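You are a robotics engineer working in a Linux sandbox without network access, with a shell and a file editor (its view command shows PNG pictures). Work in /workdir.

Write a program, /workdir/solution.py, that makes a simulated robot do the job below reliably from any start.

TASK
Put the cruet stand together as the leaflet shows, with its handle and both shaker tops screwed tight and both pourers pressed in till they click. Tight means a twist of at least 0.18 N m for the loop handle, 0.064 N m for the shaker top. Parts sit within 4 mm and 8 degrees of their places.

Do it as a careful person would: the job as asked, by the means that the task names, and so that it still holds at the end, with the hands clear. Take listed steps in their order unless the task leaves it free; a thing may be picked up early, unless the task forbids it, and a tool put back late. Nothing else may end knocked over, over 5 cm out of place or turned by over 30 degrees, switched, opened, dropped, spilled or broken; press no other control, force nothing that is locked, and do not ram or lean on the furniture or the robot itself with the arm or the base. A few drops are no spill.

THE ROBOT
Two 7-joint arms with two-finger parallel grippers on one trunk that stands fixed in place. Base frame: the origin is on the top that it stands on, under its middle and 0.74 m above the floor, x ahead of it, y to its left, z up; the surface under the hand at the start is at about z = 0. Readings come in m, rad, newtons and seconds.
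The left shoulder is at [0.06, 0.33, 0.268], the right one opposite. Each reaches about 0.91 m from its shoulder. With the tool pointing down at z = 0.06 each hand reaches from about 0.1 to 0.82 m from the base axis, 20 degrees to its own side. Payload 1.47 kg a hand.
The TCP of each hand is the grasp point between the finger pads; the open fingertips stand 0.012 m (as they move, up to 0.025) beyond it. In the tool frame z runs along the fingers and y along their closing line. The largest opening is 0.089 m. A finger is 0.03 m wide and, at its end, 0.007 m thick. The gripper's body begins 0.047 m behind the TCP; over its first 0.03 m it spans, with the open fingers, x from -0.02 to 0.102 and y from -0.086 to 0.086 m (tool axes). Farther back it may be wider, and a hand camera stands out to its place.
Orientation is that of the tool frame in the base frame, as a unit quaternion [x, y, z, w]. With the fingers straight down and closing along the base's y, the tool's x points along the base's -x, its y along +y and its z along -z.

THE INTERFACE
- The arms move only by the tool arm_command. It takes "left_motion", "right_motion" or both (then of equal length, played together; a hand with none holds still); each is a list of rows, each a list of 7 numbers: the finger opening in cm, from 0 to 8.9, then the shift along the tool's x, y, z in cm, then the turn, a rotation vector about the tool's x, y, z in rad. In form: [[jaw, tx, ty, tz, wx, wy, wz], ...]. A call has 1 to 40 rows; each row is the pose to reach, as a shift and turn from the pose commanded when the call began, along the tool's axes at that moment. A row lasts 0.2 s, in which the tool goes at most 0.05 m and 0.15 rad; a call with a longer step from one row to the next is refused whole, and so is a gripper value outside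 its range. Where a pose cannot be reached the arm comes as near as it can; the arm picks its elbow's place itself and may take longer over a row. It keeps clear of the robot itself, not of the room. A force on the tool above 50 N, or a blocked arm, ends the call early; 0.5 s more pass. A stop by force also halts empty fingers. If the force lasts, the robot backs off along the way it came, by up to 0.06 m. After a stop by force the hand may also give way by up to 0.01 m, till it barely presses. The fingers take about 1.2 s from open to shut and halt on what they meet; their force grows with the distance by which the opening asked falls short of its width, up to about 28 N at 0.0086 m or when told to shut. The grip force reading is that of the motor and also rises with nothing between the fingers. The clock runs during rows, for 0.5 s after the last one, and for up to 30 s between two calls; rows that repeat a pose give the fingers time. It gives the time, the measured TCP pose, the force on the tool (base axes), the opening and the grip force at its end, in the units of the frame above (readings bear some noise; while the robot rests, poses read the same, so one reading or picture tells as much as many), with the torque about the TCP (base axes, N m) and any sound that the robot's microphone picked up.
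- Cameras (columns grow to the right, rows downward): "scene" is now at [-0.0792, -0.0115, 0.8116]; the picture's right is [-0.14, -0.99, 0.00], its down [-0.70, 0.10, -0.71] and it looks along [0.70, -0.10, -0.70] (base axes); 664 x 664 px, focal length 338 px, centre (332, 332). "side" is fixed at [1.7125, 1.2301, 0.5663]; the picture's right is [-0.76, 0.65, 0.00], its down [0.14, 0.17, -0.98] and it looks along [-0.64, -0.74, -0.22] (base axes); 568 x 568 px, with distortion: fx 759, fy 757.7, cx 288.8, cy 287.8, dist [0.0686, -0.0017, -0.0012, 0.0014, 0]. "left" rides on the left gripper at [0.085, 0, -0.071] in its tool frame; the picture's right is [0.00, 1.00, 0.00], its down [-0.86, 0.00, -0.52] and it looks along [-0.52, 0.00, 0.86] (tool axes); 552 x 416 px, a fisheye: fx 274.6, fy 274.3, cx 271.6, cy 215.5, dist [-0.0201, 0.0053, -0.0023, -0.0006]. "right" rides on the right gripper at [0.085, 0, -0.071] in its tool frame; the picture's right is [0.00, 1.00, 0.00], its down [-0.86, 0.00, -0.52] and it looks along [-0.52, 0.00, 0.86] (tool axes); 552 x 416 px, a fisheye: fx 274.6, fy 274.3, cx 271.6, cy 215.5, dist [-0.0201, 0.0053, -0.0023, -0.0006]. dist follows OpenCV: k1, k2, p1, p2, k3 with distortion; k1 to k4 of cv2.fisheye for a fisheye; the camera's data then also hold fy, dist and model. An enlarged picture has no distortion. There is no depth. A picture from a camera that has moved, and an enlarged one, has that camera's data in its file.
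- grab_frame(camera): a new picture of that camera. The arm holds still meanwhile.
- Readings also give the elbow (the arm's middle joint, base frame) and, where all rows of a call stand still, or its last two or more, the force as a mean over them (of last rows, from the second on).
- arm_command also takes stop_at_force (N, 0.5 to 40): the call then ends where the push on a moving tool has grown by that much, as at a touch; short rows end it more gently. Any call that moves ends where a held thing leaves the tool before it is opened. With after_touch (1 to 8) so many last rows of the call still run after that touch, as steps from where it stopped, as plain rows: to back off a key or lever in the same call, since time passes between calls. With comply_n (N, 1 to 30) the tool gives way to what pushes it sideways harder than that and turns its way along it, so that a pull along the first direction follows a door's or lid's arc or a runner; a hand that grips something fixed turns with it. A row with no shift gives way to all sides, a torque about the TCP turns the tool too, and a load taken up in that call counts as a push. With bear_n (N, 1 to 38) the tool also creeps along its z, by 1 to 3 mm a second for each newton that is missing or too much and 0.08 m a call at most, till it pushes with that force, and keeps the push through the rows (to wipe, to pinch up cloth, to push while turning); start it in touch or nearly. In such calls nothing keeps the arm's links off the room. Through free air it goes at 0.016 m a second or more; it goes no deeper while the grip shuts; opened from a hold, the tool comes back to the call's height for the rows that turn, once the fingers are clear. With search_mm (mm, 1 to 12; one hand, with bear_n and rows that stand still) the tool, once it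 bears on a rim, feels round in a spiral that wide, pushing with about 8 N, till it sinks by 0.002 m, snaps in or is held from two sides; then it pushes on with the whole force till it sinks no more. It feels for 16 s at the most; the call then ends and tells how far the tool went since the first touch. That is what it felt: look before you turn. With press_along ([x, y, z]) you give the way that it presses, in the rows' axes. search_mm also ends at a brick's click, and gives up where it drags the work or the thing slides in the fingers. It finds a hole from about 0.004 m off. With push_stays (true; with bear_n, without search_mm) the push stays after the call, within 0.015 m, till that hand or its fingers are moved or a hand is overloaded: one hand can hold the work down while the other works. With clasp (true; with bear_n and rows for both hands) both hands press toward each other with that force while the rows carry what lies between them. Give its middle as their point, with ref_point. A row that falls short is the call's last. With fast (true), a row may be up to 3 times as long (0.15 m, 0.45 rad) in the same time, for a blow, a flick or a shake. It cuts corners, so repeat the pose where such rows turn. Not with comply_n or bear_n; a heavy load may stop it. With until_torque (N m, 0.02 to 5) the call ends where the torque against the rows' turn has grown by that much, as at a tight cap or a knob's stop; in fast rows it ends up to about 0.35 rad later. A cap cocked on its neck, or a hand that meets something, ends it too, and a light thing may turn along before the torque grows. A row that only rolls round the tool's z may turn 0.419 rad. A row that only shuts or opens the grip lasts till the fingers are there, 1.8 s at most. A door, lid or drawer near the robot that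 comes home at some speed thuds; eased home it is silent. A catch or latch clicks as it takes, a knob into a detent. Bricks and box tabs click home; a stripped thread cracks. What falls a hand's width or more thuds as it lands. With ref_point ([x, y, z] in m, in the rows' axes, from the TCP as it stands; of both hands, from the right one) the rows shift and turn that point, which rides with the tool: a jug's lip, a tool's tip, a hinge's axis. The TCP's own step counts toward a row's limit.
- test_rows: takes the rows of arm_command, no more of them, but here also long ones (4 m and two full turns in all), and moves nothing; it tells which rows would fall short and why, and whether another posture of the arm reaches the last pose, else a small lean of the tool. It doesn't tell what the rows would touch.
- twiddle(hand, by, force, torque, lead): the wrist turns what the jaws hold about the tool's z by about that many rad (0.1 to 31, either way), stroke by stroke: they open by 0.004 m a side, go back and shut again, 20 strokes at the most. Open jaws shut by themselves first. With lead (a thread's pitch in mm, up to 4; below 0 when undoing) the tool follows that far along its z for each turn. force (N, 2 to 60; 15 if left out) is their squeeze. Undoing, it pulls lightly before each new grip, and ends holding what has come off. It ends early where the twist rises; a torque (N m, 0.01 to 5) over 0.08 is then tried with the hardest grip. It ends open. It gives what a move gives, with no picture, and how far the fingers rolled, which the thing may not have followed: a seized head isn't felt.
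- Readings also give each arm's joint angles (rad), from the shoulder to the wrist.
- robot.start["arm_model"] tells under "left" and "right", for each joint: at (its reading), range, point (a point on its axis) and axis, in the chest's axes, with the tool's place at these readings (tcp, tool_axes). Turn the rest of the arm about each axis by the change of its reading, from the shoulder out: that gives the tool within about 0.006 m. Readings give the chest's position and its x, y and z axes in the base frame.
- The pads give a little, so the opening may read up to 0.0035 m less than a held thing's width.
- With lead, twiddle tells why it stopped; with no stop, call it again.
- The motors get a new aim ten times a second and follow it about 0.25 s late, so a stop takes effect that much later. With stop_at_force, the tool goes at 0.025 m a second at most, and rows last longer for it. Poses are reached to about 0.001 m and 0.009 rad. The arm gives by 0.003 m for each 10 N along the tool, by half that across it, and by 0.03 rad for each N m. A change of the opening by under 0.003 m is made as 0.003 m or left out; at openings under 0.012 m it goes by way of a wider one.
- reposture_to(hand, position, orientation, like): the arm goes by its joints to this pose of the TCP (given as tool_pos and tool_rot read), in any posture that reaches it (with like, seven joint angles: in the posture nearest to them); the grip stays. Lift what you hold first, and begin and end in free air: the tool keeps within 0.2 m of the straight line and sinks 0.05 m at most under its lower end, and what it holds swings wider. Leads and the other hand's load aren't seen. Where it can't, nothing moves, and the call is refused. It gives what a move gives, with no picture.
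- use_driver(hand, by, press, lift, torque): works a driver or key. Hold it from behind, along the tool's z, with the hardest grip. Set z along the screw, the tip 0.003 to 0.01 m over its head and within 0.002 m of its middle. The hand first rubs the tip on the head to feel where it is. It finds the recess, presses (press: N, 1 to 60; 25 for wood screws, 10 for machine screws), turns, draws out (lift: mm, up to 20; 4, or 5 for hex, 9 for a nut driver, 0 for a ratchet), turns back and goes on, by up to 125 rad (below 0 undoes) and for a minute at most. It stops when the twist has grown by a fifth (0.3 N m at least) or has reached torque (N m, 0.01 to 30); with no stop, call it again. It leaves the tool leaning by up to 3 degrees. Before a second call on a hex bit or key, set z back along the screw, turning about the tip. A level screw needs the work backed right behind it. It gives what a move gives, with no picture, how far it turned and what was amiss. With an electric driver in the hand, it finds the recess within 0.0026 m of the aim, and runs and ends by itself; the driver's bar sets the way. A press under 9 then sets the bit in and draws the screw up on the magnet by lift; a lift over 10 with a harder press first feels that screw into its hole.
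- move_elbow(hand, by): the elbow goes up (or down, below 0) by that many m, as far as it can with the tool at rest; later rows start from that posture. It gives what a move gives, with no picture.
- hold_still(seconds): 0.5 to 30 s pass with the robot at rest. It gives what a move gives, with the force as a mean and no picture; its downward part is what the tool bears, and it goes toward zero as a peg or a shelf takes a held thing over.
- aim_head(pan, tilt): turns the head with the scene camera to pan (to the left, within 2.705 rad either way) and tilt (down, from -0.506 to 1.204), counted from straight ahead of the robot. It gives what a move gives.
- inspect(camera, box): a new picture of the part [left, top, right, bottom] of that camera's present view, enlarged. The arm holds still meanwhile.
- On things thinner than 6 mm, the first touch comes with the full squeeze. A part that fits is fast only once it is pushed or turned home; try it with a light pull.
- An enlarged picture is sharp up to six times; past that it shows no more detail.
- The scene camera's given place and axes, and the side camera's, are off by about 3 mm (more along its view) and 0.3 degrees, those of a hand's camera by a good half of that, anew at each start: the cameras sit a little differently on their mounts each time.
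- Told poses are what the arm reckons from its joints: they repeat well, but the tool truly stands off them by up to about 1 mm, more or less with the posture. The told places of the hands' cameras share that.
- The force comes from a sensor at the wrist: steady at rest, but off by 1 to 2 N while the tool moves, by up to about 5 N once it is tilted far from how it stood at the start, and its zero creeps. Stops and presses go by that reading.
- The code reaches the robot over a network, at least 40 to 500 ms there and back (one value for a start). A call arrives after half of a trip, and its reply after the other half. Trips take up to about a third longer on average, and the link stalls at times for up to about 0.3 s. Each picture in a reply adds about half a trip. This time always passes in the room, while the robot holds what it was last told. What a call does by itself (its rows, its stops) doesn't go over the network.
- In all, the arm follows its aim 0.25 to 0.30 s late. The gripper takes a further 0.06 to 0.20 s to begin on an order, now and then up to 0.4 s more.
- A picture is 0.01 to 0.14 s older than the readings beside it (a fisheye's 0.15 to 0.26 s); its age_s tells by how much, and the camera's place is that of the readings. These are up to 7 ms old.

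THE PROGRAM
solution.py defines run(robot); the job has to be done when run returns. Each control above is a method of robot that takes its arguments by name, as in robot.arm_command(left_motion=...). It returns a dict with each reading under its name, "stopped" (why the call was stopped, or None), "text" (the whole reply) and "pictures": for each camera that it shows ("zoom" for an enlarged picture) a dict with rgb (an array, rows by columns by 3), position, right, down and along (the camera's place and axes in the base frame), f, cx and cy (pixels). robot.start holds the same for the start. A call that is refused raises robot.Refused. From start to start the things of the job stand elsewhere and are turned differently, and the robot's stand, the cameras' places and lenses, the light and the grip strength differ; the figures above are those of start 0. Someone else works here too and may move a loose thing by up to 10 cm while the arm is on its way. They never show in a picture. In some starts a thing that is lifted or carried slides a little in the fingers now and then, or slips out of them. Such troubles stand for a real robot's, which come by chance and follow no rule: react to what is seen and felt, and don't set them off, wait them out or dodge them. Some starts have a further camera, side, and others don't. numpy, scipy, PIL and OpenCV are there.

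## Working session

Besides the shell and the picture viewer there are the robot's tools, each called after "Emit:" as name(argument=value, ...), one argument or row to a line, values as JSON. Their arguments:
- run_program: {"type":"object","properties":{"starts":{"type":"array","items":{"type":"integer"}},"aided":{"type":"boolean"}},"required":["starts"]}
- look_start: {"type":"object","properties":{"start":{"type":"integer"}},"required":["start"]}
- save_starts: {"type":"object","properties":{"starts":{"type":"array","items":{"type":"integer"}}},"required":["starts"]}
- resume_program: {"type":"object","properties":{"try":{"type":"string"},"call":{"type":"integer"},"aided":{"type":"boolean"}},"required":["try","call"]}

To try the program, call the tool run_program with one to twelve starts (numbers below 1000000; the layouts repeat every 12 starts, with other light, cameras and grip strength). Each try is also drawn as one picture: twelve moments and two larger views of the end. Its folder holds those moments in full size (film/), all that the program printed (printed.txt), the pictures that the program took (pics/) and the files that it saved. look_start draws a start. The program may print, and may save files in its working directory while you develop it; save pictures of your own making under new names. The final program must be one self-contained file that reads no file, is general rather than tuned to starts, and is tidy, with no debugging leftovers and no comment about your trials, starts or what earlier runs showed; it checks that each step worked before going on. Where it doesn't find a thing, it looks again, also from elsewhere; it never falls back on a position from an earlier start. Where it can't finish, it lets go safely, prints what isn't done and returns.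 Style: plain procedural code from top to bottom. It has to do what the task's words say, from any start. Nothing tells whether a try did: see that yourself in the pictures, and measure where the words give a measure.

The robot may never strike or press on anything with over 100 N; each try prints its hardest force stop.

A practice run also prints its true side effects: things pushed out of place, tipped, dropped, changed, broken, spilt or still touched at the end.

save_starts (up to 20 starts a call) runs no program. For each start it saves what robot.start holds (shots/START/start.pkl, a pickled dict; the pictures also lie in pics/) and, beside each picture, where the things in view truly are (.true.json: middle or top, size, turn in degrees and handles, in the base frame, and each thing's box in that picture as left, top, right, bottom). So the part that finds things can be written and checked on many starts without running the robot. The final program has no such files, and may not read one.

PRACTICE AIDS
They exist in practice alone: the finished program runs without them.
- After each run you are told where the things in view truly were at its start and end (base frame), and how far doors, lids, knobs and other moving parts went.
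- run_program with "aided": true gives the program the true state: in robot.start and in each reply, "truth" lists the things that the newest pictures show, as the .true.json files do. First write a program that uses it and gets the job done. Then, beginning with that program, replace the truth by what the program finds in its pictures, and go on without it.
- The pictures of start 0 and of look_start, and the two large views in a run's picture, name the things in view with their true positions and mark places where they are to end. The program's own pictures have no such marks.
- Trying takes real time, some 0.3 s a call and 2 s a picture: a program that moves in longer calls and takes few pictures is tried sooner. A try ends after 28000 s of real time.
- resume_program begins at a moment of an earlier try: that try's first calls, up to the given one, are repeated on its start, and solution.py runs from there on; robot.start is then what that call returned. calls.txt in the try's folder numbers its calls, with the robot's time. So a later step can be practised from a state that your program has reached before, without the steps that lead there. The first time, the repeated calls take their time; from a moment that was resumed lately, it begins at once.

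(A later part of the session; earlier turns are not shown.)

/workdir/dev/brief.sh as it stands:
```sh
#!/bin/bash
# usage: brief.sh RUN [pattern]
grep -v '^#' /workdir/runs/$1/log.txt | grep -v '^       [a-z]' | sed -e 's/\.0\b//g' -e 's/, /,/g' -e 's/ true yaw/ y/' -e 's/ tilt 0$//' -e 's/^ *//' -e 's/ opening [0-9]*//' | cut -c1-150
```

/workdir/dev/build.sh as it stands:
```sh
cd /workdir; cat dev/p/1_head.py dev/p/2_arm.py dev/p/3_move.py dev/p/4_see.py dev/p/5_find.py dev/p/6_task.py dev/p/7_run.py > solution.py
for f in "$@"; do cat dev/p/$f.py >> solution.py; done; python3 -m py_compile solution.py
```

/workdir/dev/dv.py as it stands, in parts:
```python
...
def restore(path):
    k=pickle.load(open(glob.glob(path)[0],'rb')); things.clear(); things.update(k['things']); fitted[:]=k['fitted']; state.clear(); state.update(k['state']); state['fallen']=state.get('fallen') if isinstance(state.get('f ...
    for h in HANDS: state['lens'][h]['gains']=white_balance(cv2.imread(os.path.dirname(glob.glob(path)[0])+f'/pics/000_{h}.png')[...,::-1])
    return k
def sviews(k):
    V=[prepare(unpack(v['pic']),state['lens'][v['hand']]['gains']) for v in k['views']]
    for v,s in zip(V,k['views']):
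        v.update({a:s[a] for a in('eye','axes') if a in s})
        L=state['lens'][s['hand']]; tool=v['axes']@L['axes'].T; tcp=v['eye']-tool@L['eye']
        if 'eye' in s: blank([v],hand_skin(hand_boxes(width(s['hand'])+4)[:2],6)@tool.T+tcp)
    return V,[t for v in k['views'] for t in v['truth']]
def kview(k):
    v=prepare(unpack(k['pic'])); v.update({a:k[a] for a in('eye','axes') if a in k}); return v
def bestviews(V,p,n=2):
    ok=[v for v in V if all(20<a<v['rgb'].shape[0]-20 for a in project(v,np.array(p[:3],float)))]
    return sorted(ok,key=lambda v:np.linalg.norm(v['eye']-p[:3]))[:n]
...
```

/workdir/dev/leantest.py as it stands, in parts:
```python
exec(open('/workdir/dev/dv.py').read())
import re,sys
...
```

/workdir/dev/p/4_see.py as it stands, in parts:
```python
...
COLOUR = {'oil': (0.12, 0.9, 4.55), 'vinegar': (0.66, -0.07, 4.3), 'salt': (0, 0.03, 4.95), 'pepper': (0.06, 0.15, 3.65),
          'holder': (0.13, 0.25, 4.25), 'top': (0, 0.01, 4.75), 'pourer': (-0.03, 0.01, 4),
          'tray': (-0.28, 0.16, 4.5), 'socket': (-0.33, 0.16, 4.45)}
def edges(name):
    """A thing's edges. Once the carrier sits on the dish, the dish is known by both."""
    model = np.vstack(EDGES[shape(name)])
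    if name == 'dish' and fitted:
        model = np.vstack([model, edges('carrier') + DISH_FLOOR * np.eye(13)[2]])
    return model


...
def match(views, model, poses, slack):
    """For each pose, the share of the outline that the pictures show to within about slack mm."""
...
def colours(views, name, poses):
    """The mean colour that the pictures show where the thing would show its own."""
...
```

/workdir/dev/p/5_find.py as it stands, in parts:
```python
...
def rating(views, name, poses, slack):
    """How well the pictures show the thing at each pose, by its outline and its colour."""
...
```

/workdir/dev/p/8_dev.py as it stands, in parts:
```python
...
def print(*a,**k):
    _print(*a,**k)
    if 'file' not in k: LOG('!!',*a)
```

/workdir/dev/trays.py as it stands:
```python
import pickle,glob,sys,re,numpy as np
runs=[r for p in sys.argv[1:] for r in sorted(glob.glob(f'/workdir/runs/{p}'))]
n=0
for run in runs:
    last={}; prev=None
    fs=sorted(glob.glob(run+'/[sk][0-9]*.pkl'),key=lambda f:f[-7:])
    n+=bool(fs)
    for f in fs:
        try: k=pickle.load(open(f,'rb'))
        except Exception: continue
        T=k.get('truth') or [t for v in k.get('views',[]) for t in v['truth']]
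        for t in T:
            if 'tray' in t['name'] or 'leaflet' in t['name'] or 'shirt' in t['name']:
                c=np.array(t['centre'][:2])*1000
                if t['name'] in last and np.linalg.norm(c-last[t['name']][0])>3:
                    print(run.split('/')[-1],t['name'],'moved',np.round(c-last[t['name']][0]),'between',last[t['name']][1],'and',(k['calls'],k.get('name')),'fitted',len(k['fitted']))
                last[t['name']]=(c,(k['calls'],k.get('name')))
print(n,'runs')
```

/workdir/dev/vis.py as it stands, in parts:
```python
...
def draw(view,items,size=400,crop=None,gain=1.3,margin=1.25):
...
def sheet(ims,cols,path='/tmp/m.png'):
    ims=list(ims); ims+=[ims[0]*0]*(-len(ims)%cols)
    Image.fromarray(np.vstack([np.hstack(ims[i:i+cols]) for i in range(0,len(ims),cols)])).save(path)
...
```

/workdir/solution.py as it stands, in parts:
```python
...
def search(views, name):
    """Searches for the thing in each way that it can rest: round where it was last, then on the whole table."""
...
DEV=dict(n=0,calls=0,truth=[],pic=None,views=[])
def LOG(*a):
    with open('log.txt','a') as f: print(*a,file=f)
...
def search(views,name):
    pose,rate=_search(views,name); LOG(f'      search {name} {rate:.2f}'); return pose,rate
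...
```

Emit:
run_program(
  starts=[121,122,123,124,125,126,127,128],
  aided=true,
)

```text
start 121: the program ran to its end; ended at 1113 s after 576 calls; force stops 0; side effects: none; picture: runs/058_start121/film.png
truly, at the start (base frame, m): cruet stand dish middle [0.516, 0.138, 0.044], turned 177.0 degrees; ring carrier middle [0.425, -0.17, 0.038], turned 99.0 degrees; oil cruet middle [0.569, -0.092, 0.059], turned 99.0 degrees; vinegar cruet middle [0.411, 0.349, 0.059], turned 90.0 degrees; salt shaker middle [0.511, 0.349, 0.035], turned 90.0 degrees; pepper shaker middle [0.581, -0.171, 0.035], turned 99.0 degrees; toothpick holder middle [0.601, 0.344, 0.038], turned 90.0 degrees; loop handle middle [0.533, -0.254, 0.052], turned 99.0 degrees; pourer middle [0.417, 0.42, 0.016], turned 71.0 degrees; pourer middle [0.605, 0.579, 0.012], turned 175.0 degrees; shaker top middle [0.495, 0.446, 0.013], turned 137.0 degrees; shaker top middle [0.565, 0.394, 0.013], turned 75.0 degrees; cruet leaflet middle [0.169, 0.005, 0.133], turned 89.0 degrees; left cruet tray middle [0.482, -0.181, 0.01], turned 99.0 degrees
truly, at the end (base frame, m): cruet stand dish middle [0.499, 0.099, 0.044], turned 128.0 degrees; ring carrier middle [0.506, 0.104, 0.04], turned 129.0 degrees; oil cruet middle [0.498, 0.051, 0.061], turned 144.0 degrees; vinegar cruet middle [0.454, 0.108, 0.061], turned 91.0 degrees; salt shaker middle [0.548, 0.078, 0.037], turned -69.0 degrees; pepper shaker middle [0.49, 0.151, 0.037], turned 173.0 degrees; toothpick holder middle [0.539, 0.131, 0.04], turned 172.0 degrees; loop handle middle [0.499, 0.099, 0.122], turned -45.0 degrees; pourer middle [0.454, 0.108, 0.131], turned -151.0 degrees; pourer middle [0.498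, 0.051, 0.131], turned -68.0 degrees; shaker top middle [0.548, 0.078, 0.065], turned 108.0 degrees; shaker top middle [0.49, 0.151, 0.065], turned 120.0 degrees; right cruet tray middle [0.511, 0.419, 0.008], turned 90.0 degrees; red staff t-shirt middle [0.462, 0.737, 0.044], its own corners (two of the hem, then the upper outer ends) [[0.471, 0.643, 0.005], [0.443, 0.747, 0.002], [0.592, 0.656, 0.012], [0.403, 0.667, 0.001]], the middle of its top edge [0.495, 0.848, 0.005], 12% lying open; left cruet tray middle [0.482, -0.181, 0.01], turned 99.0 degrees
The cruet stand is together.

start 122: the program ran to its end; ended at 1181 s after 659 calls; force stops 0; side effects: none; picture: runs/058_start122/film.png
truly, at the start (base frame, m): cruet stand dish middle [0.638, -0.125, 0.044], turned -172.0 degrees; ring carrier middle [0.467, -0.446, 0.038], turned 86.0 degrees; oil cruet middle [0.624, -0.401, 0.059], turned 86.0 degrees; vinegar cruet middle [0.447, 0.105, 0.059], turned 90.0 degrees; salt shaker middle [0.547, 0.105, 0.035], turned 90.0 degrees; pepper shaker middle [0.619, -0.481, 0.035], turned 86.0 degrees; toothpick holder middle [0.637, 0.1, 0.038], turned 90.0 degrees; loop handle middle [0.554, -0.552, 0.052], turned 86.0 degrees; pourer middle [0.597, 0.222, 0.016], turned -60.0 degrees; pourer middle [0.594, 0.294, 0.017], turned -76.0 degrees; shaker top middle [0.491, 0.182, 0.013], turned -74.0 degrees; shaker top middle [0.505, 0.341, 0.009], turned 60.0 degrees; cruet leaflet middle [0.223, -0.061, 0.133], turned 90.0 degrees; right cruet tray middle [0.547, 0.175, 0.008], turned 90.0 degrees; red staff t-shirt middle [0.512, 0.487, 0.044], its own corners (two of the hem, then the upper outer ends) [[0.521, 0.393, 0.005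], [0.493, 0.497, 0.002], [0.642, 0.406, 0.012], [0.453, 0.417, 0.001]], the middle of its top edge [0.545, 0.598, 0.005], 12% lying open
truly, at the end (base frame, m): cruet stand dish middle [0.5, -0.103, 0.044], turned -111.0 degrees; ring carrier middle [0.493, -0.1, 0.04], turned -112.0 degrees; oil cruet middle [0.542, -0.082, 0.061], turned 120.0 degrees; vinegar cruet middle [0.516, -0.147, 0.061], turned 69.0 degrees; salt shaker middle [0.494, -0.049, 0.037], turned 94.0 degrees; pepper shaker middle [0.459, -0.138, 0.037], turned -46.0 degrees; toothpick holder middle [0.454, -0.084, 0.04], turned -41.0 degrees; loop handle middle [0.5, -0.103, 0.122], turned -110.0 degrees; pourer middle [0.542, -0.082, 0.131], turned 60.0 degrees; pourer middle [0.516, -0.147, 0.131], turned -91.0 degrees; shaker top middle [0.459, -0.138, 0.065], turned -46.0 degrees; shaker top middle [0.494, -0.049, 0.065], turned 174.0 degrees; red staff t-shirt middle [0.512, 0.487, 0.044], its own corners (two of the hem, then the upper outer ends) [[0.521, 0.393, 0.005], [0.493, 0.497, 0.002], [0.642, 0.406, 0.012], [0.453, 0.417, 0.001]], the middle of its top edge [0.545, 0.598, 0.005], 12% lying open; left cruet tray middle [0.519, -0.469, 0.01], turned 86.0 degrees
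The cruet stand is together.

start 123: the program ran to its end; ended at 1270 s after 630 calls; force stops 0; side effects: none; picture: runs/058_start123/film.png
truly, at the start (base frame, m): cruet stand dish middle [0.522, -0.132, 0.044], turned 4.0 degrees; ring carrier middle [0.448, -0.5, 0.038], turned 91.0 degrees; oil cruet middle [0.601, -0.443, 0.059], turned 91.0 degrees; vinegar cruet middle [0.447, 0.105, 0.059], turned 90.0 degrees; salt shaker middle [0.547, 0.105, 0.035], turned 90.0 degrees; pepper shaker middle [0.602, -0.523, 0.035], turned 91.0 degrees; toothpick holder middle [0.637, 0.1, 0.038], turned 90.0 degrees; loop handle middle [0.543, -0.599, 0.052], turned 91.0 degrees; pourer middle [0.543, 0.19, 0.016], turned -87.0 degrees; pourer middle [0.451, 0.175, 0.016], turned 150.0 degrees; shaker top middle [0.599, 0.204, 0.013], turned -80.0 degrees; shaker top middle [0.484, 0.338, 0.009], turned -84.0 degrees; cruet leaflet middle [0.227, -0.126, 0.133], turned 88.0 degrees; right cruet tray middle [0.547, 0.175, 0.008], turned 90.0 degrees
truly, at the end (base frame, m): cruet stand dish middle [0.507, -0.102, 0.044], turned 68.0 degrees; ring carrier middle [0.5, -0.098, 0.04], turned -112.0 degrees; oil cruet middle [0.548, -0.079, 0.061], turned 130.0 degrees; vinegar cruet middle [0.522, -0.146, 0.061], turned 70.0 degrees; salt shaker middle [0.501, -0.049, 0.037], turned 100.0 degrees; pepper shaker middle [0.464, -0.136, 0.037], turned -81.0 degrees; toothpick holder middle [0.46, -0.083, 0.04], turned -170.0 degrees; loop handle middle [0.507, -0.102, 0.122], turned -108.0 degrees; pourer middle [0.548, -0.079, 0.131], turned 61.0 degrees; pourer middle [0.522, -0.146, 0.131], turned -109.0 degrees; shaker top middle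 [0.464, -0.136, 0.065], turned -148.0 degrees; shaker top middle [0.501, -0.049, 0.065], turned 26.0 degrees; red staff t-shirt middle [0.513, 0.487, 0.044], its own corners (two of the hem, then the upper outer ends) [[0.521, 0.392, 0.005], [0.494, 0.497, 0.002], [0.642, 0.406, 0.012], [0.453, 0.417, 0.001]], the middle of its top edge [0.545, 0.597, 0.005], 12% lying open; left cruet tray middle [0.502, -0.519, 0.01], turned 91.0 degrees
Mishap: the pepper is not where it should be.
The cruet stand is together.

start 124: the program ran to its end; ended at 1354 s after 717 calls; force stops 0; side effects: none; picture: runs/058_start124/film.png
truly, at the start (base frame, m): cruet stand dish middle [0.627, -0.084, 0.044], turned -78.0 degrees; ring carrier middle [0.467, -0.416, 0.038], turned 93.0 degrees; oil cruet middle [0.619, -0.353, 0.059], turned 93.0 degrees; vinegar cruet middle [0.447, 0.105, 0.059], turned 90.0 degrees; salt shaker middle [0.547, 0.105, 0.035], turned 90.0 degrees; pepper shaker middle [0.623, -0.433, 0.035], turned 93.0 degrees; toothpick holder middle [0.637, 0.1, 0.038], turned 90.0 degrees; loop handle middle [0.566, -0.511, 0.052], turned 93.0 degrees; pourer middle [0.485, 0.283, 0.016], turned -39.0 degrees; pourer middle [0.657, 0.176, 0.016], turned 58.0 degrees; shaker top middle [0.591, 0.345, 0.009], turned -152.0 degrees; shaker top middle [0.556, 0.157, 0.013], turned -49.0 degrees; cruet leaflet middle [0.219, -0.264, 0.133], turned 91.0 degrees; right cruet tray middle [0.547, 0.175, 0.008], turned 90.0 degrees
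truly, at the end (base frame, m): cruet stand dish middle [0.502, -0.102, 0.044], turned -42.0 degrees; ring carrier middle [0.496, -0.097, 0.04], turned -133.0 degrees; oil cruet middle [0.549, -0.096, 0.061], turned 101.0 degrees; vinegar cruet middle [0.5, -0.15, 0.061], turned 49.0 degrees; salt shaker middle [0.515, -0.051, 0.037], turned 82.0 degrees; pepper shaker middle [0.45, -0.121, 0.037], turned -94.0 degrees; toothpick holder middle [0.465, -0.069, 0.04], turned -61.0 degrees; loop handle middle [0.502, -0.102, 0.122], turned -122.0 degrees; pourer middle [0.5, -0.15, 0.131], turned -109.0 degrees; pourer middle [0.549, -0.096, 0.131], turned 60.0 degrees; shaker top middle [0.515, -0.051, 0.065], turned -53.0 degrees; shaker top middle [0.45, -0.121, 0.065], turned -51.0 degrees; red staff t-shirt middle [0.512, 0.487, 0.044], its own corners (two of the hem, then the upper outer ends) [[0.521, 0.393, 0.005], [0.493, 0.497, 0.002], [0.642, 0.406, 0.012], [0.453, 0.417, 0.001]], the middle of its top edge [0.545, 0.598, 0.005], 12% lying open; left cruet tray middle [0.523, -0.433, 0.01], turned 93.0 degrees; cruet leaflet middle [0.219, -0.264, 0.133], turned 91.0 degrees
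Mishap: the pepper has slipped out of the fingers.
Mishap: the pepper is not where it should be.
The cruet stand is together.

start 125: the program ran to its end; ended at 1302 s after 642 calls; force stops 0; side effects: none; picture: runs/058_start125/film.png
truly, at the start (base frame, m): cruet stand dish middle [0.586, -0.139, 0.044], turned 12.0 degrees; ring carrier middle [0.471, -0.462, 0.038], turned 98.0 degrees; oil cruet middle [0.616, -0.386, 0.059], turned 98.0 degrees; vinegar cruet middle [0.468, 0.095, 0.059], turned 96.0 degrees; salt shaker middle [0.567, 0.106, 0.035], turned 96.0 degrees; pepper shaker middle [0.627, -0.466, 0.035], turned 98.0 degrees; toothpick holder middle [0.657, 0.111, 0.038], turned 96.0 degrees; loop handle middle [0.577, -0.548, 0.052], turned 98.0 degrees; pourer middle [0.673, 0.288, 0.016], turned -13.0 degrees; pourer middle [0.584, 0.257, 0.016], turned -43.0 degrees; shaker top middle [0.468, 0.194, 0.013], turned 83.0 degrees; shaker top middle [0.559, 0.185, 0.013], turned 75.0 degrees; right cruet tray middle [0.559, 0.176, 0.008], turned 96.0 degrees; cruet leaflet middle [0.223, -0.038, 0.133], turned 86.0 degrees; red staff t-shirt middle [0.512, 0.487, 0.044], its own corners (two of the hem, then the upper outer ends) [[0.521, 0.393, 0.005], [0.493, 0.497, 0.002], [0.642, 0.406, 0.012], [0.453, 0.417, 0.001]], the middle of its top edge [0.545, 0.598, 0.005], 12% lying open; left cruet tray middle [0.527, -0.474, 0.01], turned 98.0 degrees
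truly, at the end (base frame, m): cruet stand dish middle [0.523, -0.103, 0.044], turned -94.0 degrees; ring carrier middle [0.531, -0.104, 0.04], turned 86.0 degrees; oil cruet middle [0.492, -0.137, 0.061], turned 127.0 degrees; vinegar cruet middle [0.496, -0.065, 0.061], turned 87.0 degrees; salt shaker middle [0.547, -0.152, 0.037], turned 9.0 degrees; pepper shaker middle [0.553, -0.059, 0.037], turned -179.0 degrees; toothpick holder middle [0.573, -0.107, 0.04], turned 166.0 degrees; loop handle middle [0.523, -0.103, 0.122], turned 92.0 degrees; pourer middle [0.492, -0.137, 0.131], turned -129.0 degrees; pourer middle [0.496, -0.065, 0.131], turned -180.0 degrees; shaker top middle [0.547, -0.152, 0.065], turned -115.0 degrees; shaker top middle [0.553, -0.059, 0.065], turned -52.0 degrees; red staff t-shirt middle [0.512, 0.487, 0.044], its own corners (two of the hem, then the upper outer ends) [[0.521, 0.393, 0.005], [0.493, 0.497, 0.002], [0.642, 0.406, 0.012], [0.453, 0.417, 0.001]], the middle of its top edge [0.545, 0.598, 0.005], 12% lying open; left cruet tray middle [0.527, -0.474, 0.01], turned 98.0 degrees
The cruet stand is together.

start 126: the program ran to its end; ended at 1074 s after 595 calls; force stops 0; side effects: none; picture: runs/058_start126/film.png
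truly, at the start (base frame, m): cruet stand dish middle [0.563, -0.037, 0.044], turned 49.0 degrees; ring carrier middle [0.437, -0.322, 0.038], turned 81.0 degrees; oil cruet middle [0.598, -0.293, 0.059], turned 81.0 degrees; vinegar cruet middle [0.39, 0.263, 0.059], turned 89.0 degrees; salt shaker middle [0.49, 0.261, 0.035], turned 89.0 degrees; pepper shaker middle [0.585, -0.371, 0.035], turned 81.0 degrees; toothpick holder middle [0.579, 0.254, 0.038], turned 89.0 degrees; loop handle middle [0.514, -0.436, 0.052], turned 81.0 degrees; pourer middle [0.446, 0.473, 0.015], turned 97.0 degrees; pourer middle [0.391, 0.329, 0.016], turned -118.0 degrees; shaker top middle [0.607, 0.337, 0.013], turned -64.0 degrees; shaker top middle [0.481, 0.35, 0.013], turned 137.0 degrees; right cruet tray middle [0.491, 0.331, 0.008], turned 89.0 degrees; red staff t-shirt middle [0.463, 0.637, 0.044], its own corners (two of the hem, then the upper outer ends) [[0.472, 0.542, 0.005], [0.444, 0.647, 0.002], [0.592, 0.556, 0.012], [0.403, 0.567, 0.001]], the middle of its top edge [0.495, 0.748, 0.005], 12% lying open; cruet leaflet middle [0.169, 0.002, 0.133], turned 87.0 degrees
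truly, at the end (base frame, m): cruet stand dish middle [0.501, 0.006, 0.044], turned -51.0 degrees; ring carrier middle [0.507, 0.011, 0.04], turned 128.0 degrees; oil cruet middle [0.502, -0.041, 0.061], turned 152.0 degrees; vinegar cruet middle [0.457, 0.016, 0.061], turned 88.0 degrees; salt shaker middle [0.55, -0.014, 0.037], turned -17.0 degrees; pepper shaker middle [0.494, 0.059, 0.037], turned -48.0 degrees; toothpick holder middle [0.541, 0.037, 0.04], turned 118.0 degrees; loop handle middle [0.501, 0.006, 0.122], turned 130.0 degrees; pourer middle [0.502, -0.041, 0.131], turned -97.0 degrees; pourer middle [0.457, 0.016, 0.131], turned -152.0 degrees; shaker top middle [0.494, 0.059, 0.065], turned -83.0 degrees; shaker top middle [0.55, -0.014, 0.065], turned -89.0 degrees; red staff t-shirt middle [0.463, 0.637, 0.044], its own corners (two of the hem, then the upper outer ends) [[0.472, 0.542, 0.005], [0.444, 0.647, 0.002], [0.592, 0.556, 0.012], [0.403, 0.567, 0.001]], the middle of its top edge [0.495, 0.748, 0.005], 12% lying open; left cruet tray middle [0.487, -0.35, 0.01], turned 81.0 degrees; right cruet tray middle [0.491, 0.331, 0.008], turned 89.0 degrees
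The cruet stand is together.

start 127: the program ran to its end; ended at 1227 s after 574 calls; force stops 0; side effects: none; picture: runs/058_start127/film.png
truly, at the start (base frame, m): cruet stand dish middle [0.516, 0.134, 0.044], turned 83.0 degrees; ring carrier middle [0.42, -0.179, 0.038], turned 88.0 degrees; oil cruet middle [0.577, -0.13, 0.059], turned 88.0 degrees; vinegar cruet middle [0.397, 0.355, 0.059], turned 90.0 degrees; salt shaker middle [0.497, 0.355, 0.035], turned 90.0 degrees; pepper shaker middle [0.574, -0.21, 0.035], turned 88.0 degrees; toothpick holder middle [0.587, 0.35, 0.038], turned 90.0 degrees; loop handle middle [0.511, -0.283, 0.052], turned 88.0 degrees; pourer middle [0.411, 0.452, 0.016], turned -83.0 degrees; pourer middle [0.496, 0.588, 0.012], turned 29.0 degrees; shaker top middle [0.535, 0.417, 0.013], turned -179.0 degrees; shaker top middle [0.472, 0.435, 0.013], turned 14.0 degrees; cruet leaflet middle [0.176, -0.006, 0.133], turned 93.0 degrees; right cruet tray middle [0.497, 0.425, 0.008], turned 90.0 degrees; left cruet tray middle [0.474, -0.201, 0.01], turned 88.0 degrees
truly, at the end (base frame, m): cruet stand dish middle [0.501, 0.078, 0.044], turned 37.0 degrees; ring carrier middle [0.508, 0.083, 0.04], turned 128.0 degrees; oil cruet middle [0.501, 0.031, 0.061], turned 138.0 degrees; vinegar cruet middle [0.457, 0.087, 0.061], turned 80.0 degrees; salt shaker middle [0.551, 0.057, 0.037], turned -50.0 degrees; pepper shaker middle [0.494, 0.13, 0.037], turned 177.0 degrees; toothpick holder middle [0.541, 0.109, 0.04], turned 119.0 degrees; loop handle middle [0.501, 0.078, 0.122], turned -50.0 degrees; pourer middle [0.501, 0.031, 0.131], turned -79.0 degrees; pourer middle [0.457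, 0.087, 0.131], turned -129.0 degrees; shaker top middle [0.494, 0.13, 0.065], turned 71.0 degrees; shaker top middle [0.551, 0.057, 0.065], turned 114.0 degrees; right cruet tray middle [0.497, 0.425, 0.008], turned 90.0 degrees; red staff t-shirt middle [0.462, 0.737, 0.044], its own corners (two of the hem, then the upper outer ends) [[0.471, 0.643, 0.005], [0.443, 0.747, 0.002], [0.592, 0.656, 0.012], [0.403, 0.667, 0.001]], the middle of its top edge [0.495, 0.848, 0.005], 12% lying open; left cruet tray middle [0.474, -0.201, 0.01], turned 88.0 degrees
The cruet stand is together.

start 128: the program ran to its end; ended at 1120 s after 590 calls; force stops 0; side effects: none; picture: runs/058_start128/film.png
truly, at the start (base frame, m): cruet stand dish middle [0.613, -0.135, 0.044], turned 176.0 degrees; ring carrier middle [0.492, -0.409, 0.038], turned 91.0 degrees; oil cruet middle [0.646, -0.353, 0.059], turned 91.0 degrees; vinegar cruet middle [0.447, 0.105, 0.059], turned 90.0 degrees; salt shaker middle [0.547, 0.105, 0.035], turned 90.0 degrees; pepper shaker middle [0.647, -0.433, 0.035], turned 91.0 degrees; toothpick holder middle [0.637, 0.1, 0.038], turned 90.0 degrees; loop handle middle [0.587, -0.508, 0.052], turned 91.0 degrees; pourer middle [0.629, 0.316, 0.015], turned 66.0 degrees; pourer middle [0.481, 0.153, 0.016], turned 159.0 degrees; shaker top middle [0.584, 0.162, 0.013], turned 5.0 degrees; shaker top middle [0.553, 0.342, 0.009], turned 46.0 degrees; cruet leaflet middle [0.223, -0.028, 0.133], turned 100.0 degrees; left cruet tray middle [0.547, -0.429, 0.01], turned 91.0 degrees; right cruet tray middle [0.547, 0.175, 0.008], turned 90.0 degrees
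truly, at the end (base frame, m): cruet stand dish middle [0.504, -0.102, 0.044], turned -112.0 degrees; ring carrier middle [0.496, -0.099, 0.04], turned -112.0 degrees; oil cruet middle [0.545, -0.08, 0.061], turned 110.0 degrees; vinegar cruet middle [0.518, -0.147, 0.061], turned 79.0 degrees; salt shaker middle [0.497, -0.05, 0.037], turned 91.0 degrees; pepper shaker middle [0.462, -0.137, 0.037], turned -98.0 degrees; toothpick holder middle [0.457, -0.085, 0.04], turned -30.0 degrees; loop handle middle [0.504, -0.102, 0.122], turned -112.0 degrees; pourer middle [0.545, -0.08, 0.131], turned 38.0 degrees; pourer middle [0.518, -0.147, 0.131], turned -110.0 degrees; shaker top middle [0.462, -0.137, 0.065], turned -62.0 degrees; shaker top middle [0.497, -0.05, 0.065], turned 156.0 degrees; red staff t-shirt middle [0.513, 0.487, 0.044], its own corners (two of the hem, then the upper outer ends) [[0.521, 0.392, 0.005], [0.494, 0.497, 0.002], [0.642, 0.406, 0.012], [0.453, 0.417, 0.001]], the middle of its top edge [0.545, 0.597, 0.005], 12% lying open; left cruet tray middle [0.547, -0.429, 0.01], turned 91.0 degrees
The cruet stand is together.
```

```bash
cd /workdir; python3 dev/trays.py '058*'; for r in 057_start108 057_start109 058_start124 058_start121; do echo "== $r"; awk '/STEP fit_handle/{f=1} /STEP fill_ring/{f=0} f' runs/$r/log.txt | grep -v feel_for_seat | grep -E "LOWER|FEEL|tighten|TORQUE|LOOK" | sed -e 's/ \[[-0-9., ]*\]$//' -e 's/ w[0-9.]* \[[-0-9., ]*\]//' | cut -c1-150 | tail -16; done
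```

```text
8 runs
== 057_start108
   LOWER short 32.0 aside
   FEEL calls 78
   LOOK k025 handle [494.1, -101.7, 78.0, 118.4, 0.0] rate 0.60 moved 5.7 ERR [-0.9, 0.3, 0.0] true yaw -61 tilt 0
   LOOK k026 dish [494.9, -101.7, 0.0, -169.6, 0.0] rate 0.61 moved 5.0 ERR [-0.1, 0.3, 0.0] true yaw -170 tilt 0
   LOOK k027 dish [494.8, -102.1, 0.0, -169.6, 0.0] rate 0.60 moved 0.4 ERR [-0.2, -0.1, 0.0] true yaw -170 tilt 0
#253 442 fit_handle<attempt r [495.2, -101.9, 150.4, -172.1, -0.1] F[0.3, 0.5, 0.4] T0.03 stopped in row 16 (right hand): TORQUE
#254 443 push<tighten_handle r [495.2, -101.9, 150.4, -172.1, -0.1] F[-2.7, -1.0, 5.7] T0.05 w7.9
#255 444 push<tighten_handle r [495.2, -101.9, 150.4, -172.1, -0.1] F[-2.7, -1.0, 5.7] T0.05 w7.9
#256 445 push<tighten_handle r [495.2, -101.9, 150.4, -172.1, -0.1] F[0.7, 0.1, 3.1] T0.06 w7.9
#257 446 push<tighten_handle r [495.2, -101.9, 150.4, -172.1, -0.1] F[-0.1, -0.4, 4.8] T0.05 w7.9
#258 447 tighten_handle<fit_handle r [495.2, -101.9, 150.3, -174.8, -0.1] F[-0.1, -0.6, 4.8] T0.15 w7.9
#259 448 tighten_handle<fit_handle r [495.2, -101.9, 150.3, -177.6, -0.1] F[-0.2, -0.7, 4.8] T0.19 w7.9
#260 449 tighten_handle<fit_handle r [495.2, -101.9, 150.3, 179.3, -0.1] F[0.2, -0.9, 4.9] T0.25 w7.9
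#261 450 tighten_handle<fit_handle r [495.2, -101.9, 150.3, 176.6, -0.1] F[0.2, -1.1, 4.9] T0.29 w7.9
#262 450 tighten_handle<fit_handle r [495.1, -101.9, 150.3, 173.5, -0.1] F[0.5, -1.2, 4.8] T0.36 w7.9
   LOOK k028 dish [495.3, -101.5, 0.0, -169.2, 0.0] rate 0.58 moved 0.8 ERR [0.3, 0.5, 0.0] true yaw -170 tilt 0
== 057_start109
   LOOK k021 handle [534.2, -254.4, 4.0, 11.2, 0.0] rate 0.47 moved 1.1 ERR [1.2, -0.4, 0.0] true yaw 189 tilt 0
   LOOK k022 handle [533.8, -253.1, 4.0, 6.0, 0.0] rate 0.47 moved 1.3 ERR [0.8, 0.9, 0.0] true yaw 189 tilt 0
   LOOK k024 dish [499.0, 99.2, 0.0, -170.0, 0.0] rate 0.55 moved 0.5 ERR [-1.0, -0.8, 0.0] true yaw -170 tilt 0
   LOWER short 19.8 aside
   FEEL calls 78
   LOOK k025 handle [492.4, 96.8, 78.0, -61.6, 0.0] rate 0.53 moved 7.0 ERR [-1.6, -0.2, 0.0] true yaw 119 tilt 0
   LOOK k026 dish [494.2, 96.9, 0.0, -169.2, 0.0] rate 0.55 moved 5.4 ERR [0.2, -0.1, 0.0] true yaw -170 tilt 0
   LOOK k027 dish [493.9, 96.8, 0.0, -169.4, 0.0] rate 0.57 moved 0.3 ERR [-0.1, -0.2, 0.0] true yaw -170 tilt 0
#245 446 fit_handle<attempt r [494.4, 97.2, 149.6, -170.0, 0.0] F[-0.1, 0.1, 0.7] T-0.06 stopped in row 18 (right hand): TORQUE
#246 447 push<tighten_handle r [494.4, 97.2, 149.6, -170.0, 0.0] F[-2.1, -1.8, 4.8] T-0.03 w8.0
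#247 448 tighten_handle<fit_handle r [494.4, 97.2, 149.6, -172.8, 0.0] F[-1.7, -2.5, 5.0] T0.15 w8.0
#248 449 tighten_handle<fit_handle r [494.5, 97.2, 149.6, -175.6, 0.0] F[-2.0, -2.5, 5.2] T0.19 w8.0
#249 450 tighten_handle<fit_handle r [494.5, 97.2, 149.6, -178.7, 0.0] F[-2.0, -2.3, 5.5] T0.23 w8.0
#250 451 tighten_handle<fit_handle r [494.5, 97.2, 149.6, 178.6, -0.0] F[-1.9, -2.1, 5.1] T0.31 w8.0
   LOOK k028 dish [494.0, 97.4, 0.0, -169.4, 0.0] rate 0.54 moved 0.6 ERR [0.0, 0.4, 0.0] true yaw -170 tilt 0
== 058_start124
   LOOK k021 handle [566.5, -510.8, 4.0, 0.6, 0.0] rate 0.47 moved 2.1 ERR [0.5, 0.2, 0.0] true yaw 183 tilt 0
   LOOK k022 handle [566.2, -510.9, 4.0, 0.8, 0.0] rate 0.58 moved 0.3 ERR [0.2, 0.1, 0.0] true yaw 183 tilt 0
   LOOK k024 dish [499.3, -99.0, 0.0, -170.2, 0.0] rate 0.50 moved 0.9 ERR [-1.7, -0.0, 0.0] true yaw -79 tilt 0
   LOWER short -0.3 aside
   LOOK k025 handle [496.8, -101.0, 78.0, 119.5, 0.0] rate 0.43 moved 3.2 ERR [-4.2, -2.0, 0.0] true yaw -59 tilt 0
   LOOK k026 dish [499.1, -98.8, 0.0, -169.6, 0.0] rate 0.49 moved 0.3 ERR [-1.9, 0.2, 0.0] true yaw -79 tilt 0
   LOOK k027 dish [499.3, -99.0, 0.0, -169.6, 0.0] rate 0.50 moved 0.3 ERR [-1.7, -0.0, 0.0] true yaw -79 tilt 0
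#167 352 fit_handle<attempt r [501.4, -99.7, 150.3, -153.0, -0.2] F[-1.2, -0.3, 1.6] T-0.12 stopped in row 14 (right hand): TORQUE
#168 353 push<tighten_handle r [501.4, -99.7, 150.2, -152.6, -0.1] F[-2.9, -1.4, 5.6] T-0.08 w7.9
#169 354 push<tighten_handle r [501.3, -99.7, 150.2, -152.6, -0.1] F[0.1, -0.5, 5.2] T-0.06 w7.9
#170 355 tighten_handle<fit_handle r [501.3, -99.8, 150.2, -155.2, 0.0] F[0.8, -0.9, 5.2] T0.22 w7.9
#171 356 tighten_handle<fit_handle r [501.2, -99.9, 150.2, -158.0, 0.1] F[1.2, -1.1, 3.2] T0.33 w7.9
#172 357 tighten_handle<fit_handle r [500.9, -100.0, 150.1, -160.9, -0.0] F[-2.3, -2.2, 6.3] T0.29 w7.9
   LOOK k028 dish [498.3, -100.4, 0.0, -171.3, 0.0] rate 0.49 moved 1.7 ERR [-1.7, -0.4, 0.0] true yaw -81 tilt 0
== 058_start121
   LOOK k021 handle [534.0, -253.6, 4.0, 186.6, 0.0] rate 0.54 moved 2.2 ERR [1.0, 0.4, 0.0] true yaw 189 tilt 0
   LOOK k022 handle [533.9, -253.6, 4.0, 186.6, 0.0] rate 0.57 moved 0.1 ERR [0.9, 0.4, 0.0] true yaw 189 tilt 0
   LOOK k024 dish [497.0, 99.6, 0.0, -169.8, 0.0] rate 0.49 moved 0.3 ERR [-0.0, -0.4, 0.0] true yaw -171 tilt 0
   LOWER short -0.1 aside
   LOOK k025 handle [497.4, 99.7, 78.0, 120.9, 0.0] rate 0.44 moved 0.4 ERR [0.4, -0.3, 0.0] true yaw 120 tilt 0
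   LOOK k026 dish [496.9, 99.7, 0.0, -169.8, 0.0] rate 0.50 moved 0.2 ERR [-0.1, -0.3, 0.0] true yaw -171 tilt 0
   LOOK k027 dish [497.2, 99.7, 0.0, -169.9, 0.0] rate 0.49 moved 0.4 ERR [0.2, -0.3, 0.0] true yaw -171 tilt 0
#166 341 fit_handle<attempt r [497.4, 100.1, 149.8, -154.1, -0.1] F[0.2, 1.0, 1.2] T-0.19 stopped in row 16 (right hand): TORQUE
#167 342 push<tighten_handle r [497.4, 100.0, 149.8, -153.8, -0.1] F[-2.2, -1.2, 4.5] T-0.08 w8.1
#168 343 push<tighten_handle r [497.3, 100.0, 149.8, -153.8, 0.0] F[-1.7, -1.1, 5.8] T-0.06 w8.1
#169 344 tighten_handle<fit_handle r [497.3, 100.0, 149.8, -155.9, 0.1] F[0.9, -0.6, 4.4] T0.26 w8.1
#170 345 tighten_handle<fit_handle r [497.3, 100.0, 149.8, -158.7, 0.1] F[-0.1, -1.2, 5.1] T0.36 w8.1
#171 346 tighten_handle<fit_handle r [497.3, 100.0, 149.8, -161.7, 0.0] F[-0.5, -1.7, 5.4] T0.43 w8.1
#172 347 tighten_handle<fit_handle r [497.3, 100.0, 149.8, -164.5, 0.1] F[0.1, -0.9, 5.1] T0.49 w8.1
   LOOK k028 dish [497.5, 99.5, 0.0, -169.9, 0.0] rate 0.48 moved 0.4 ERR [0.5, -0.5, 0.0] true yaw -171 tilt 0
```

```bash
cd /workdir; grep -n -B7 -A3 "slipped out" runs/058_start124/log.txt | sed -e 's/ \[[-0-9., ]*\]$//' | cut -c1-230; bash dev/brief.sh 058_start124 | awk '/slipped out/{f=1} /STEP fill_ring \(.salt/{f=0} f'; bash dev/brief.sh 058_start123 | awk '/STEP fill_ring \(.pepper/{f=1} /STEP fill_ring \(.salt/{f=0} f'
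```

```text
229-#202 420 grasp<insert r [622.6, -433.2, 122.6, 100.2, -20.0] F[-0.2, 0.3, -0.2] T0.03 w43.6
230-   LOOK k037 pepper [622.4, -433.2, 4.0, 0.0, 0.0] rate 0.54 moved 0.6 ERR [-0.6, -0.2, 0.0] true yaw 93 tilt 0
231-#204 422 grasp<insert r [622.4, -433.4, 102.3, 99.7, -20.0] F[0.0, 0.2, -0.1] T0.04 w43.6
232-#205 424 grasp<insert r [622.8, -433.6, 67.6, 99.7, -20.0] F[-0.1, 0.2, 0.0] T0.04 w43.6
233-#206 426 set_jaws<grasp r [622.8, -433.5, 67.7, 100.0, -20.0] F[-0.1, 0.3, -0.1] T0.04 w31.7
234-#207 427 travel<deliver r [622.5, -433.7, 89.5, 100.0, -20.0] F[0.1, 0.0, -0.9] T0.04 w31.7
235-#208 429 travel<deliver r [488.6, -342.6, 116.7, 100.0, -19.8] F[-0.1, -0.3, -0.4] T0.03 w0.0 [0.02, 0.11, -0.2, 2.25, 0.44, 0.95, 0.93] stopped in row 8 (right hand): the held thing left the tool
236:!! Mishap: the pepper has slipped out of the fingers.
237-#209 431 set_jaws<let_go r [488.3, -342.2, 116.2, 100.1, -19.9] F[-0.2, 0.2, -0.1] T0.03 w43.9
238-#210 434 let_go<attempt r [488.1, -342.5, 176.1, 100.1, -19.9] F[-0.1, 0.1, -0.3] T0.03 w43.9
239-#211 438 travel<park r [469.8, -480.2, 340.0, -180.0, 14.8] F[-0.5, -0.1, 0.1] T0.0 w43.9
!! Mishap: the pepper has slipped out of the fingers.
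search pepper 0.49
SURVEY s038 missing [] 35 s
GRASP right [483.2,-372.1,39.3,-185.2,0] gap 15.7
LOOK k039 pepper [464.3,-372.3,20,-3.4,90] rate 0.26 moved 2.1 ERR [8.7,-1.1,0] y 87 tilt 90
!! Mishap: the pepper is not where it should be.
search pepper 0.39
SURVEY s040 missing [] 36 s
GRASP right [478.8,-371.4,39.3,-183.4,0] gap 20.4
LOOK k041 pepper [516.4,-375.3,20,176.6,90] rate 0.53 moved 1.7 ERR [-0.1,-0.5,0] y 87 tilt 90
LOOK k042 pepper [516.1,-375.2,20,176.8,90] rate 0.54 moved 0.3 ERR [-0.3,-0.5,0] y 87 tilt 90
LOWER short -0 aside [-0,-0]
LOOK k043 pepper [528.6,-366.3,20,-140.2,90] rate 0.55 moved 1.9 ERR [0.2,0.1,0] y 130 tilt 90
GRASP right [491.7,-397.1,33.2,-140.2,45] gap 28.4
LOOK k044 pepper [528.3,-366.1,20,-140,90] rate 0.49 moved 0.4 ERR [-0.1,0.3,0] y 130 tilt 90
LOOK k045 pepper [528.5,-365.9,20,-140.2,90] rate 0.48 moved 0.3 ERR [0,0.5,0] y 130 tilt 90
LOWER short -0.7 aside [-0.1,0.8]
LOOK k046 pepper [596,-218,0,-99.9,0] rate 0.48 moved 0.4 ERR [-1,-0,0] y 163
GRASP right [596,-218,63.7,-170,-20] gap 22.8
LOOK k047 pepper [596.4,-218.1,0,-99.9,0] rate 0.64 moved 0.4 ERR [-0.6,-0.1,0] y 163
LOOK k048 pepper [596.2,-218.1,0,-99.9,0] rate 0.67 moved 0.1 ERR [-0.8,-0.1,0] y 163
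INHAND k049 pepper shift [-0,0.1,-0.5] rate 0.44 ERR [0.5,-1,0] y -30 tilt 1
LOOK k050 dish [499.5,-101,0,-171.5,0] rate 0.48 moved 1.9 ERR [-0.5,-1,0] y -81
LOWER short -0.5 aside [1,0.3]
LOOK k051 pepper [449.5,-81.6,6,-0.1,0] rate 0.57 moved 0.7 ERR [-0.5,-0.6,0] y -30
== STEP fill_ring ('pepper',) a035 after call 197
GRASP right [601.2,-523.8,67.7,-260,-20] gap 13.3
LOOK k036 pepper [610.9,-525.9,4,0,0] rate 0.07 moved 9.9 ERR [75.9,32.1,0] y 87
!! Mishap: the pepper is not where it should be.
search pepper 0.82
SURVEY s037 missing [] 15 s
GRASP right [535.2,-558,67.7,-210,-20] gap 16
LOOK k038 pepper [535,-558.5,4,0,0] rate 0.67 moved 0.6 ERR [0,-0.5,0] y 87
LOOK k039 pepper [534.6,-558.5,4,0,0] rate 0.68 moved 0.4 ERR [-0.4,-0.5,0] y 87
INHAND k040 pepper shift [0,0.1,-0.1] rate 0.37 ERR [-1.4,0.8,-0.2] y -63
LOOK k041 dish [502.9,-97.6,0,-170.3,0] rate 0.51 moved 2.1 ERR [-0.1,1.4,0] y 9
LOWER short 0.1 aside [-0.1,-0.2]
LOOK k042 pepper [452.2,-79.9,6,0,0] rate 0.57 moved 0.3 ERR [-1.8,0.1,0] y -63
```

View /workdir/runs/058_start124/film.png

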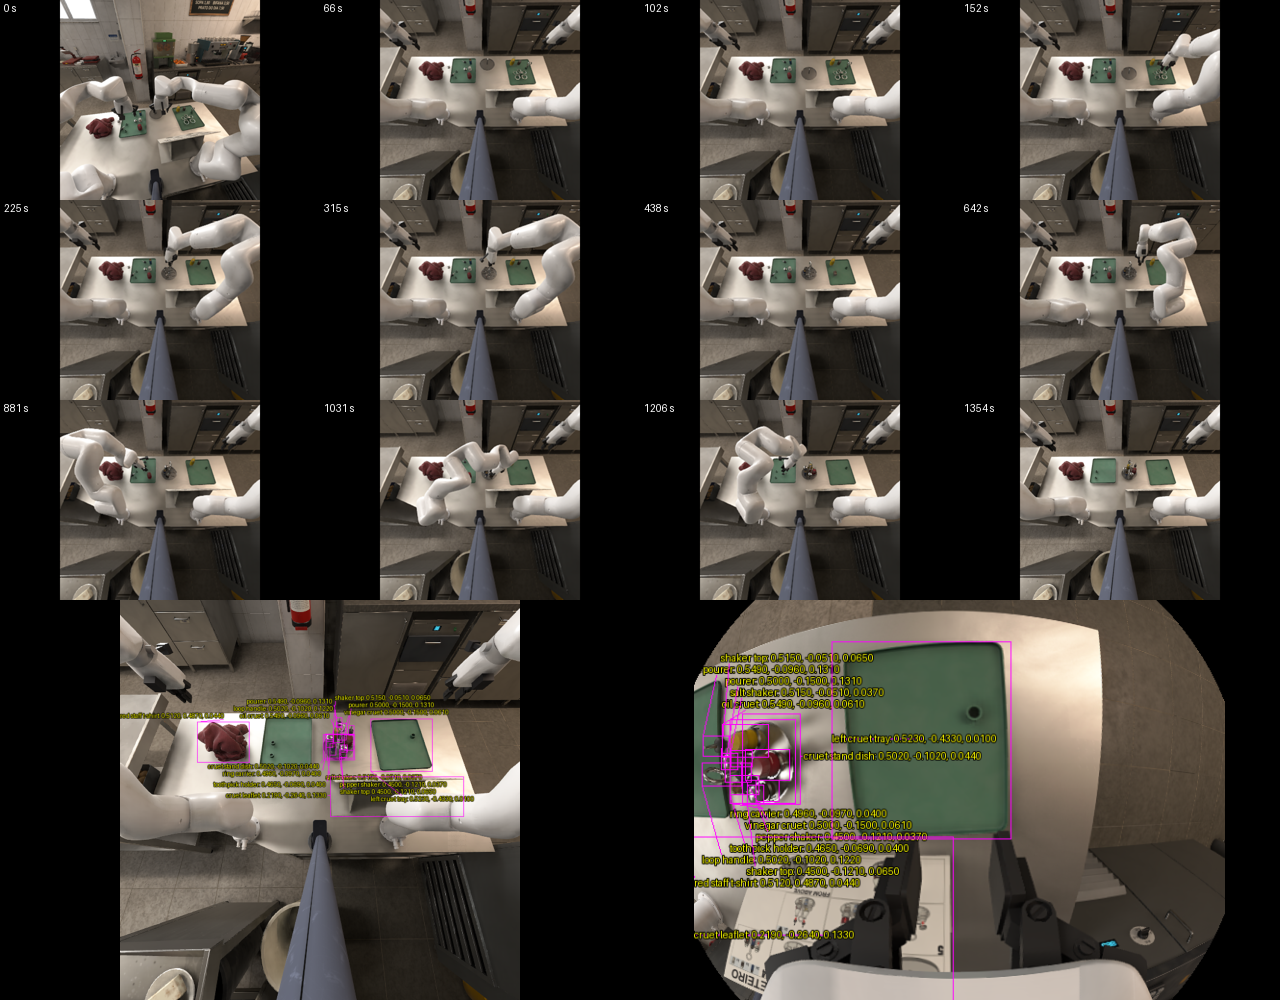

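```bash
cd /workdir; cat > /tmp/t.py <<'E'
exec(open('/workdir/dev/dv.py').read())
k=restore('/workdir/runs/058_start124/s040.pkl'); V,T=sviews(k)
p=np.array([[516.3,-375.3,20,176.7,90]])
for s in (0.5,1,2): print(s,'match',match(V,edges('pepper'),p,s),'rating',rating(V,'pepper',p,s))
print(colours(V,'pepper',p),COLOUR['pepper'])
q=np.array([[464.3,-372.3,20,-3.4,90]]); print('flipped',match(V,edges('pepper'),q,1),rating(V,'pepper',q,1),colours(V,'pepper',q))
ims=[draw(v,[(edges('pepper'),p[0])],330,margin=1.6,gain=1.3) for v in bestviews(V,p[0],2)]
k=restore('/workdir/runs/058_start124/k041.pkl'); v=kview(k); ims.append(draw(v,[(edges('pepper')[:1],p[0]),(edges('pepper')[-1:],p[0])],330,margin=2.2,gain=1.3))
sheet(ims,3)
E
python3 /tmp/t.py; grep -n "def sheet" -A6 dev/vis.py
```

```text
0.5 match [0.1] rating [0.1]
1 match [0.21] rating [0.21]
2 match [0.38] rating [0.38]
[[0.12 0.14 4.16]] (0.06, 0.15, 3.65)
flipped [0.23] [0.23] [[0.12 0.14 4.19]]
19:def sheet(ims,cols,path='/tmp/m.png'):
20-    ims=list(ims); ims+=[ims[0]*0]*(-len(ims)%cols)
21-    Image.fromarray(np.vstack([np.hstack(ims[i:i+cols]) for i in range(0,len(ims),cols)])).save(path)
22-def label(im,t): cv2.putText(im,t,(3,13),0,0.45,(0,255,255),1,cv2.LINE_AA); return im
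23-NAMES={'cruet stand dish':'dish','ring carrier':'carrier','oil cruet':'oil','vinegar cruet':'vinegar','salt shaker':'salt','pepper shaker':'pepper','toothpick holder':'holder','loop handle':'handle','pourer':'pourer','shaker top':'top'}
24-def true_poses(truth):
25-    out=[]
```

View /tmp/m.png

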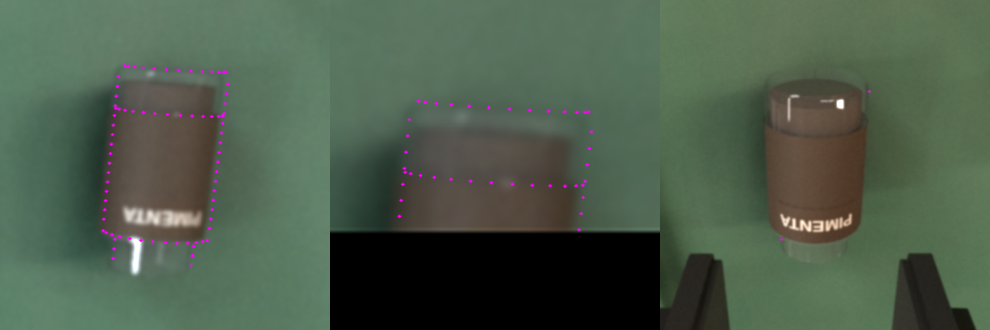

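```bash
cd /workdir; cat > dev/lint.py <<'E'
import ast,re,sys
s=open('/workdir/solution.py').read(); t=ast.parse(s)
names=[n.name for n in t.body if isinstance(n,ast.FunctionDef)]+[x.id for n in t.body if isinstance(n,ast.Assign) for g in n.targets for x in ast.walk(g) if isinstance(x,ast.Name)]
loads=[x.id for x in ast.walk(t) if isinstance(x,ast.Name) and isinstance(x.ctx,ast.Load)]
print('unused top',[n for n in names if n not in loads],'twice',{n for n in names if names.count(n)>1})
for f in t.body:
    if isinstance(f,ast.FunctionDef):
        L={x.id for x in ast.walk(f) if isinstance(x,ast.Name) and isinstance(x.ctx,ast.Load)}
        S={x.id for x in ast.walk(f) if isinstance(x,ast.Name) and isinstance(x.ctx,ast.Store)}|{a.arg for x in ast.walk(f) if isinstance(x,ast.arguments) for a in x.args}
        u=S-L-{'_'}
        if u: print(f.name,'unused',u)
keys=set(re.findall(r"state\['(\w+)'\]",s)); print(sorted(keys))
print('lines',s.count('\n'),'long',[(i+1,len(l)) for i,l in enumerate(s.split('\n')) if len(l)>130])
print([l for l in s.split('\n') if re.search(r'\bopen\(|truth|DEV|LOG|pickle|trial|start \d|TODO|debug',l)])
E
bash dev/build.sh; python3 dev/lint.py; bash dev/build.sh 8_dev
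```

```text
unused top [] twice set()
['aim', 'cloth', 'doubts', 'failed', 'fallen', 'held', 'jaw', 'lens', 'loose', 'model', 'opening', 'pose', 'reply', 'rest', 'robot', 'site', 'snapped', 'sunk', 'turned']
lines 1639 long [(341, 131), (1019, 146), (1030, 132)]
[]
```

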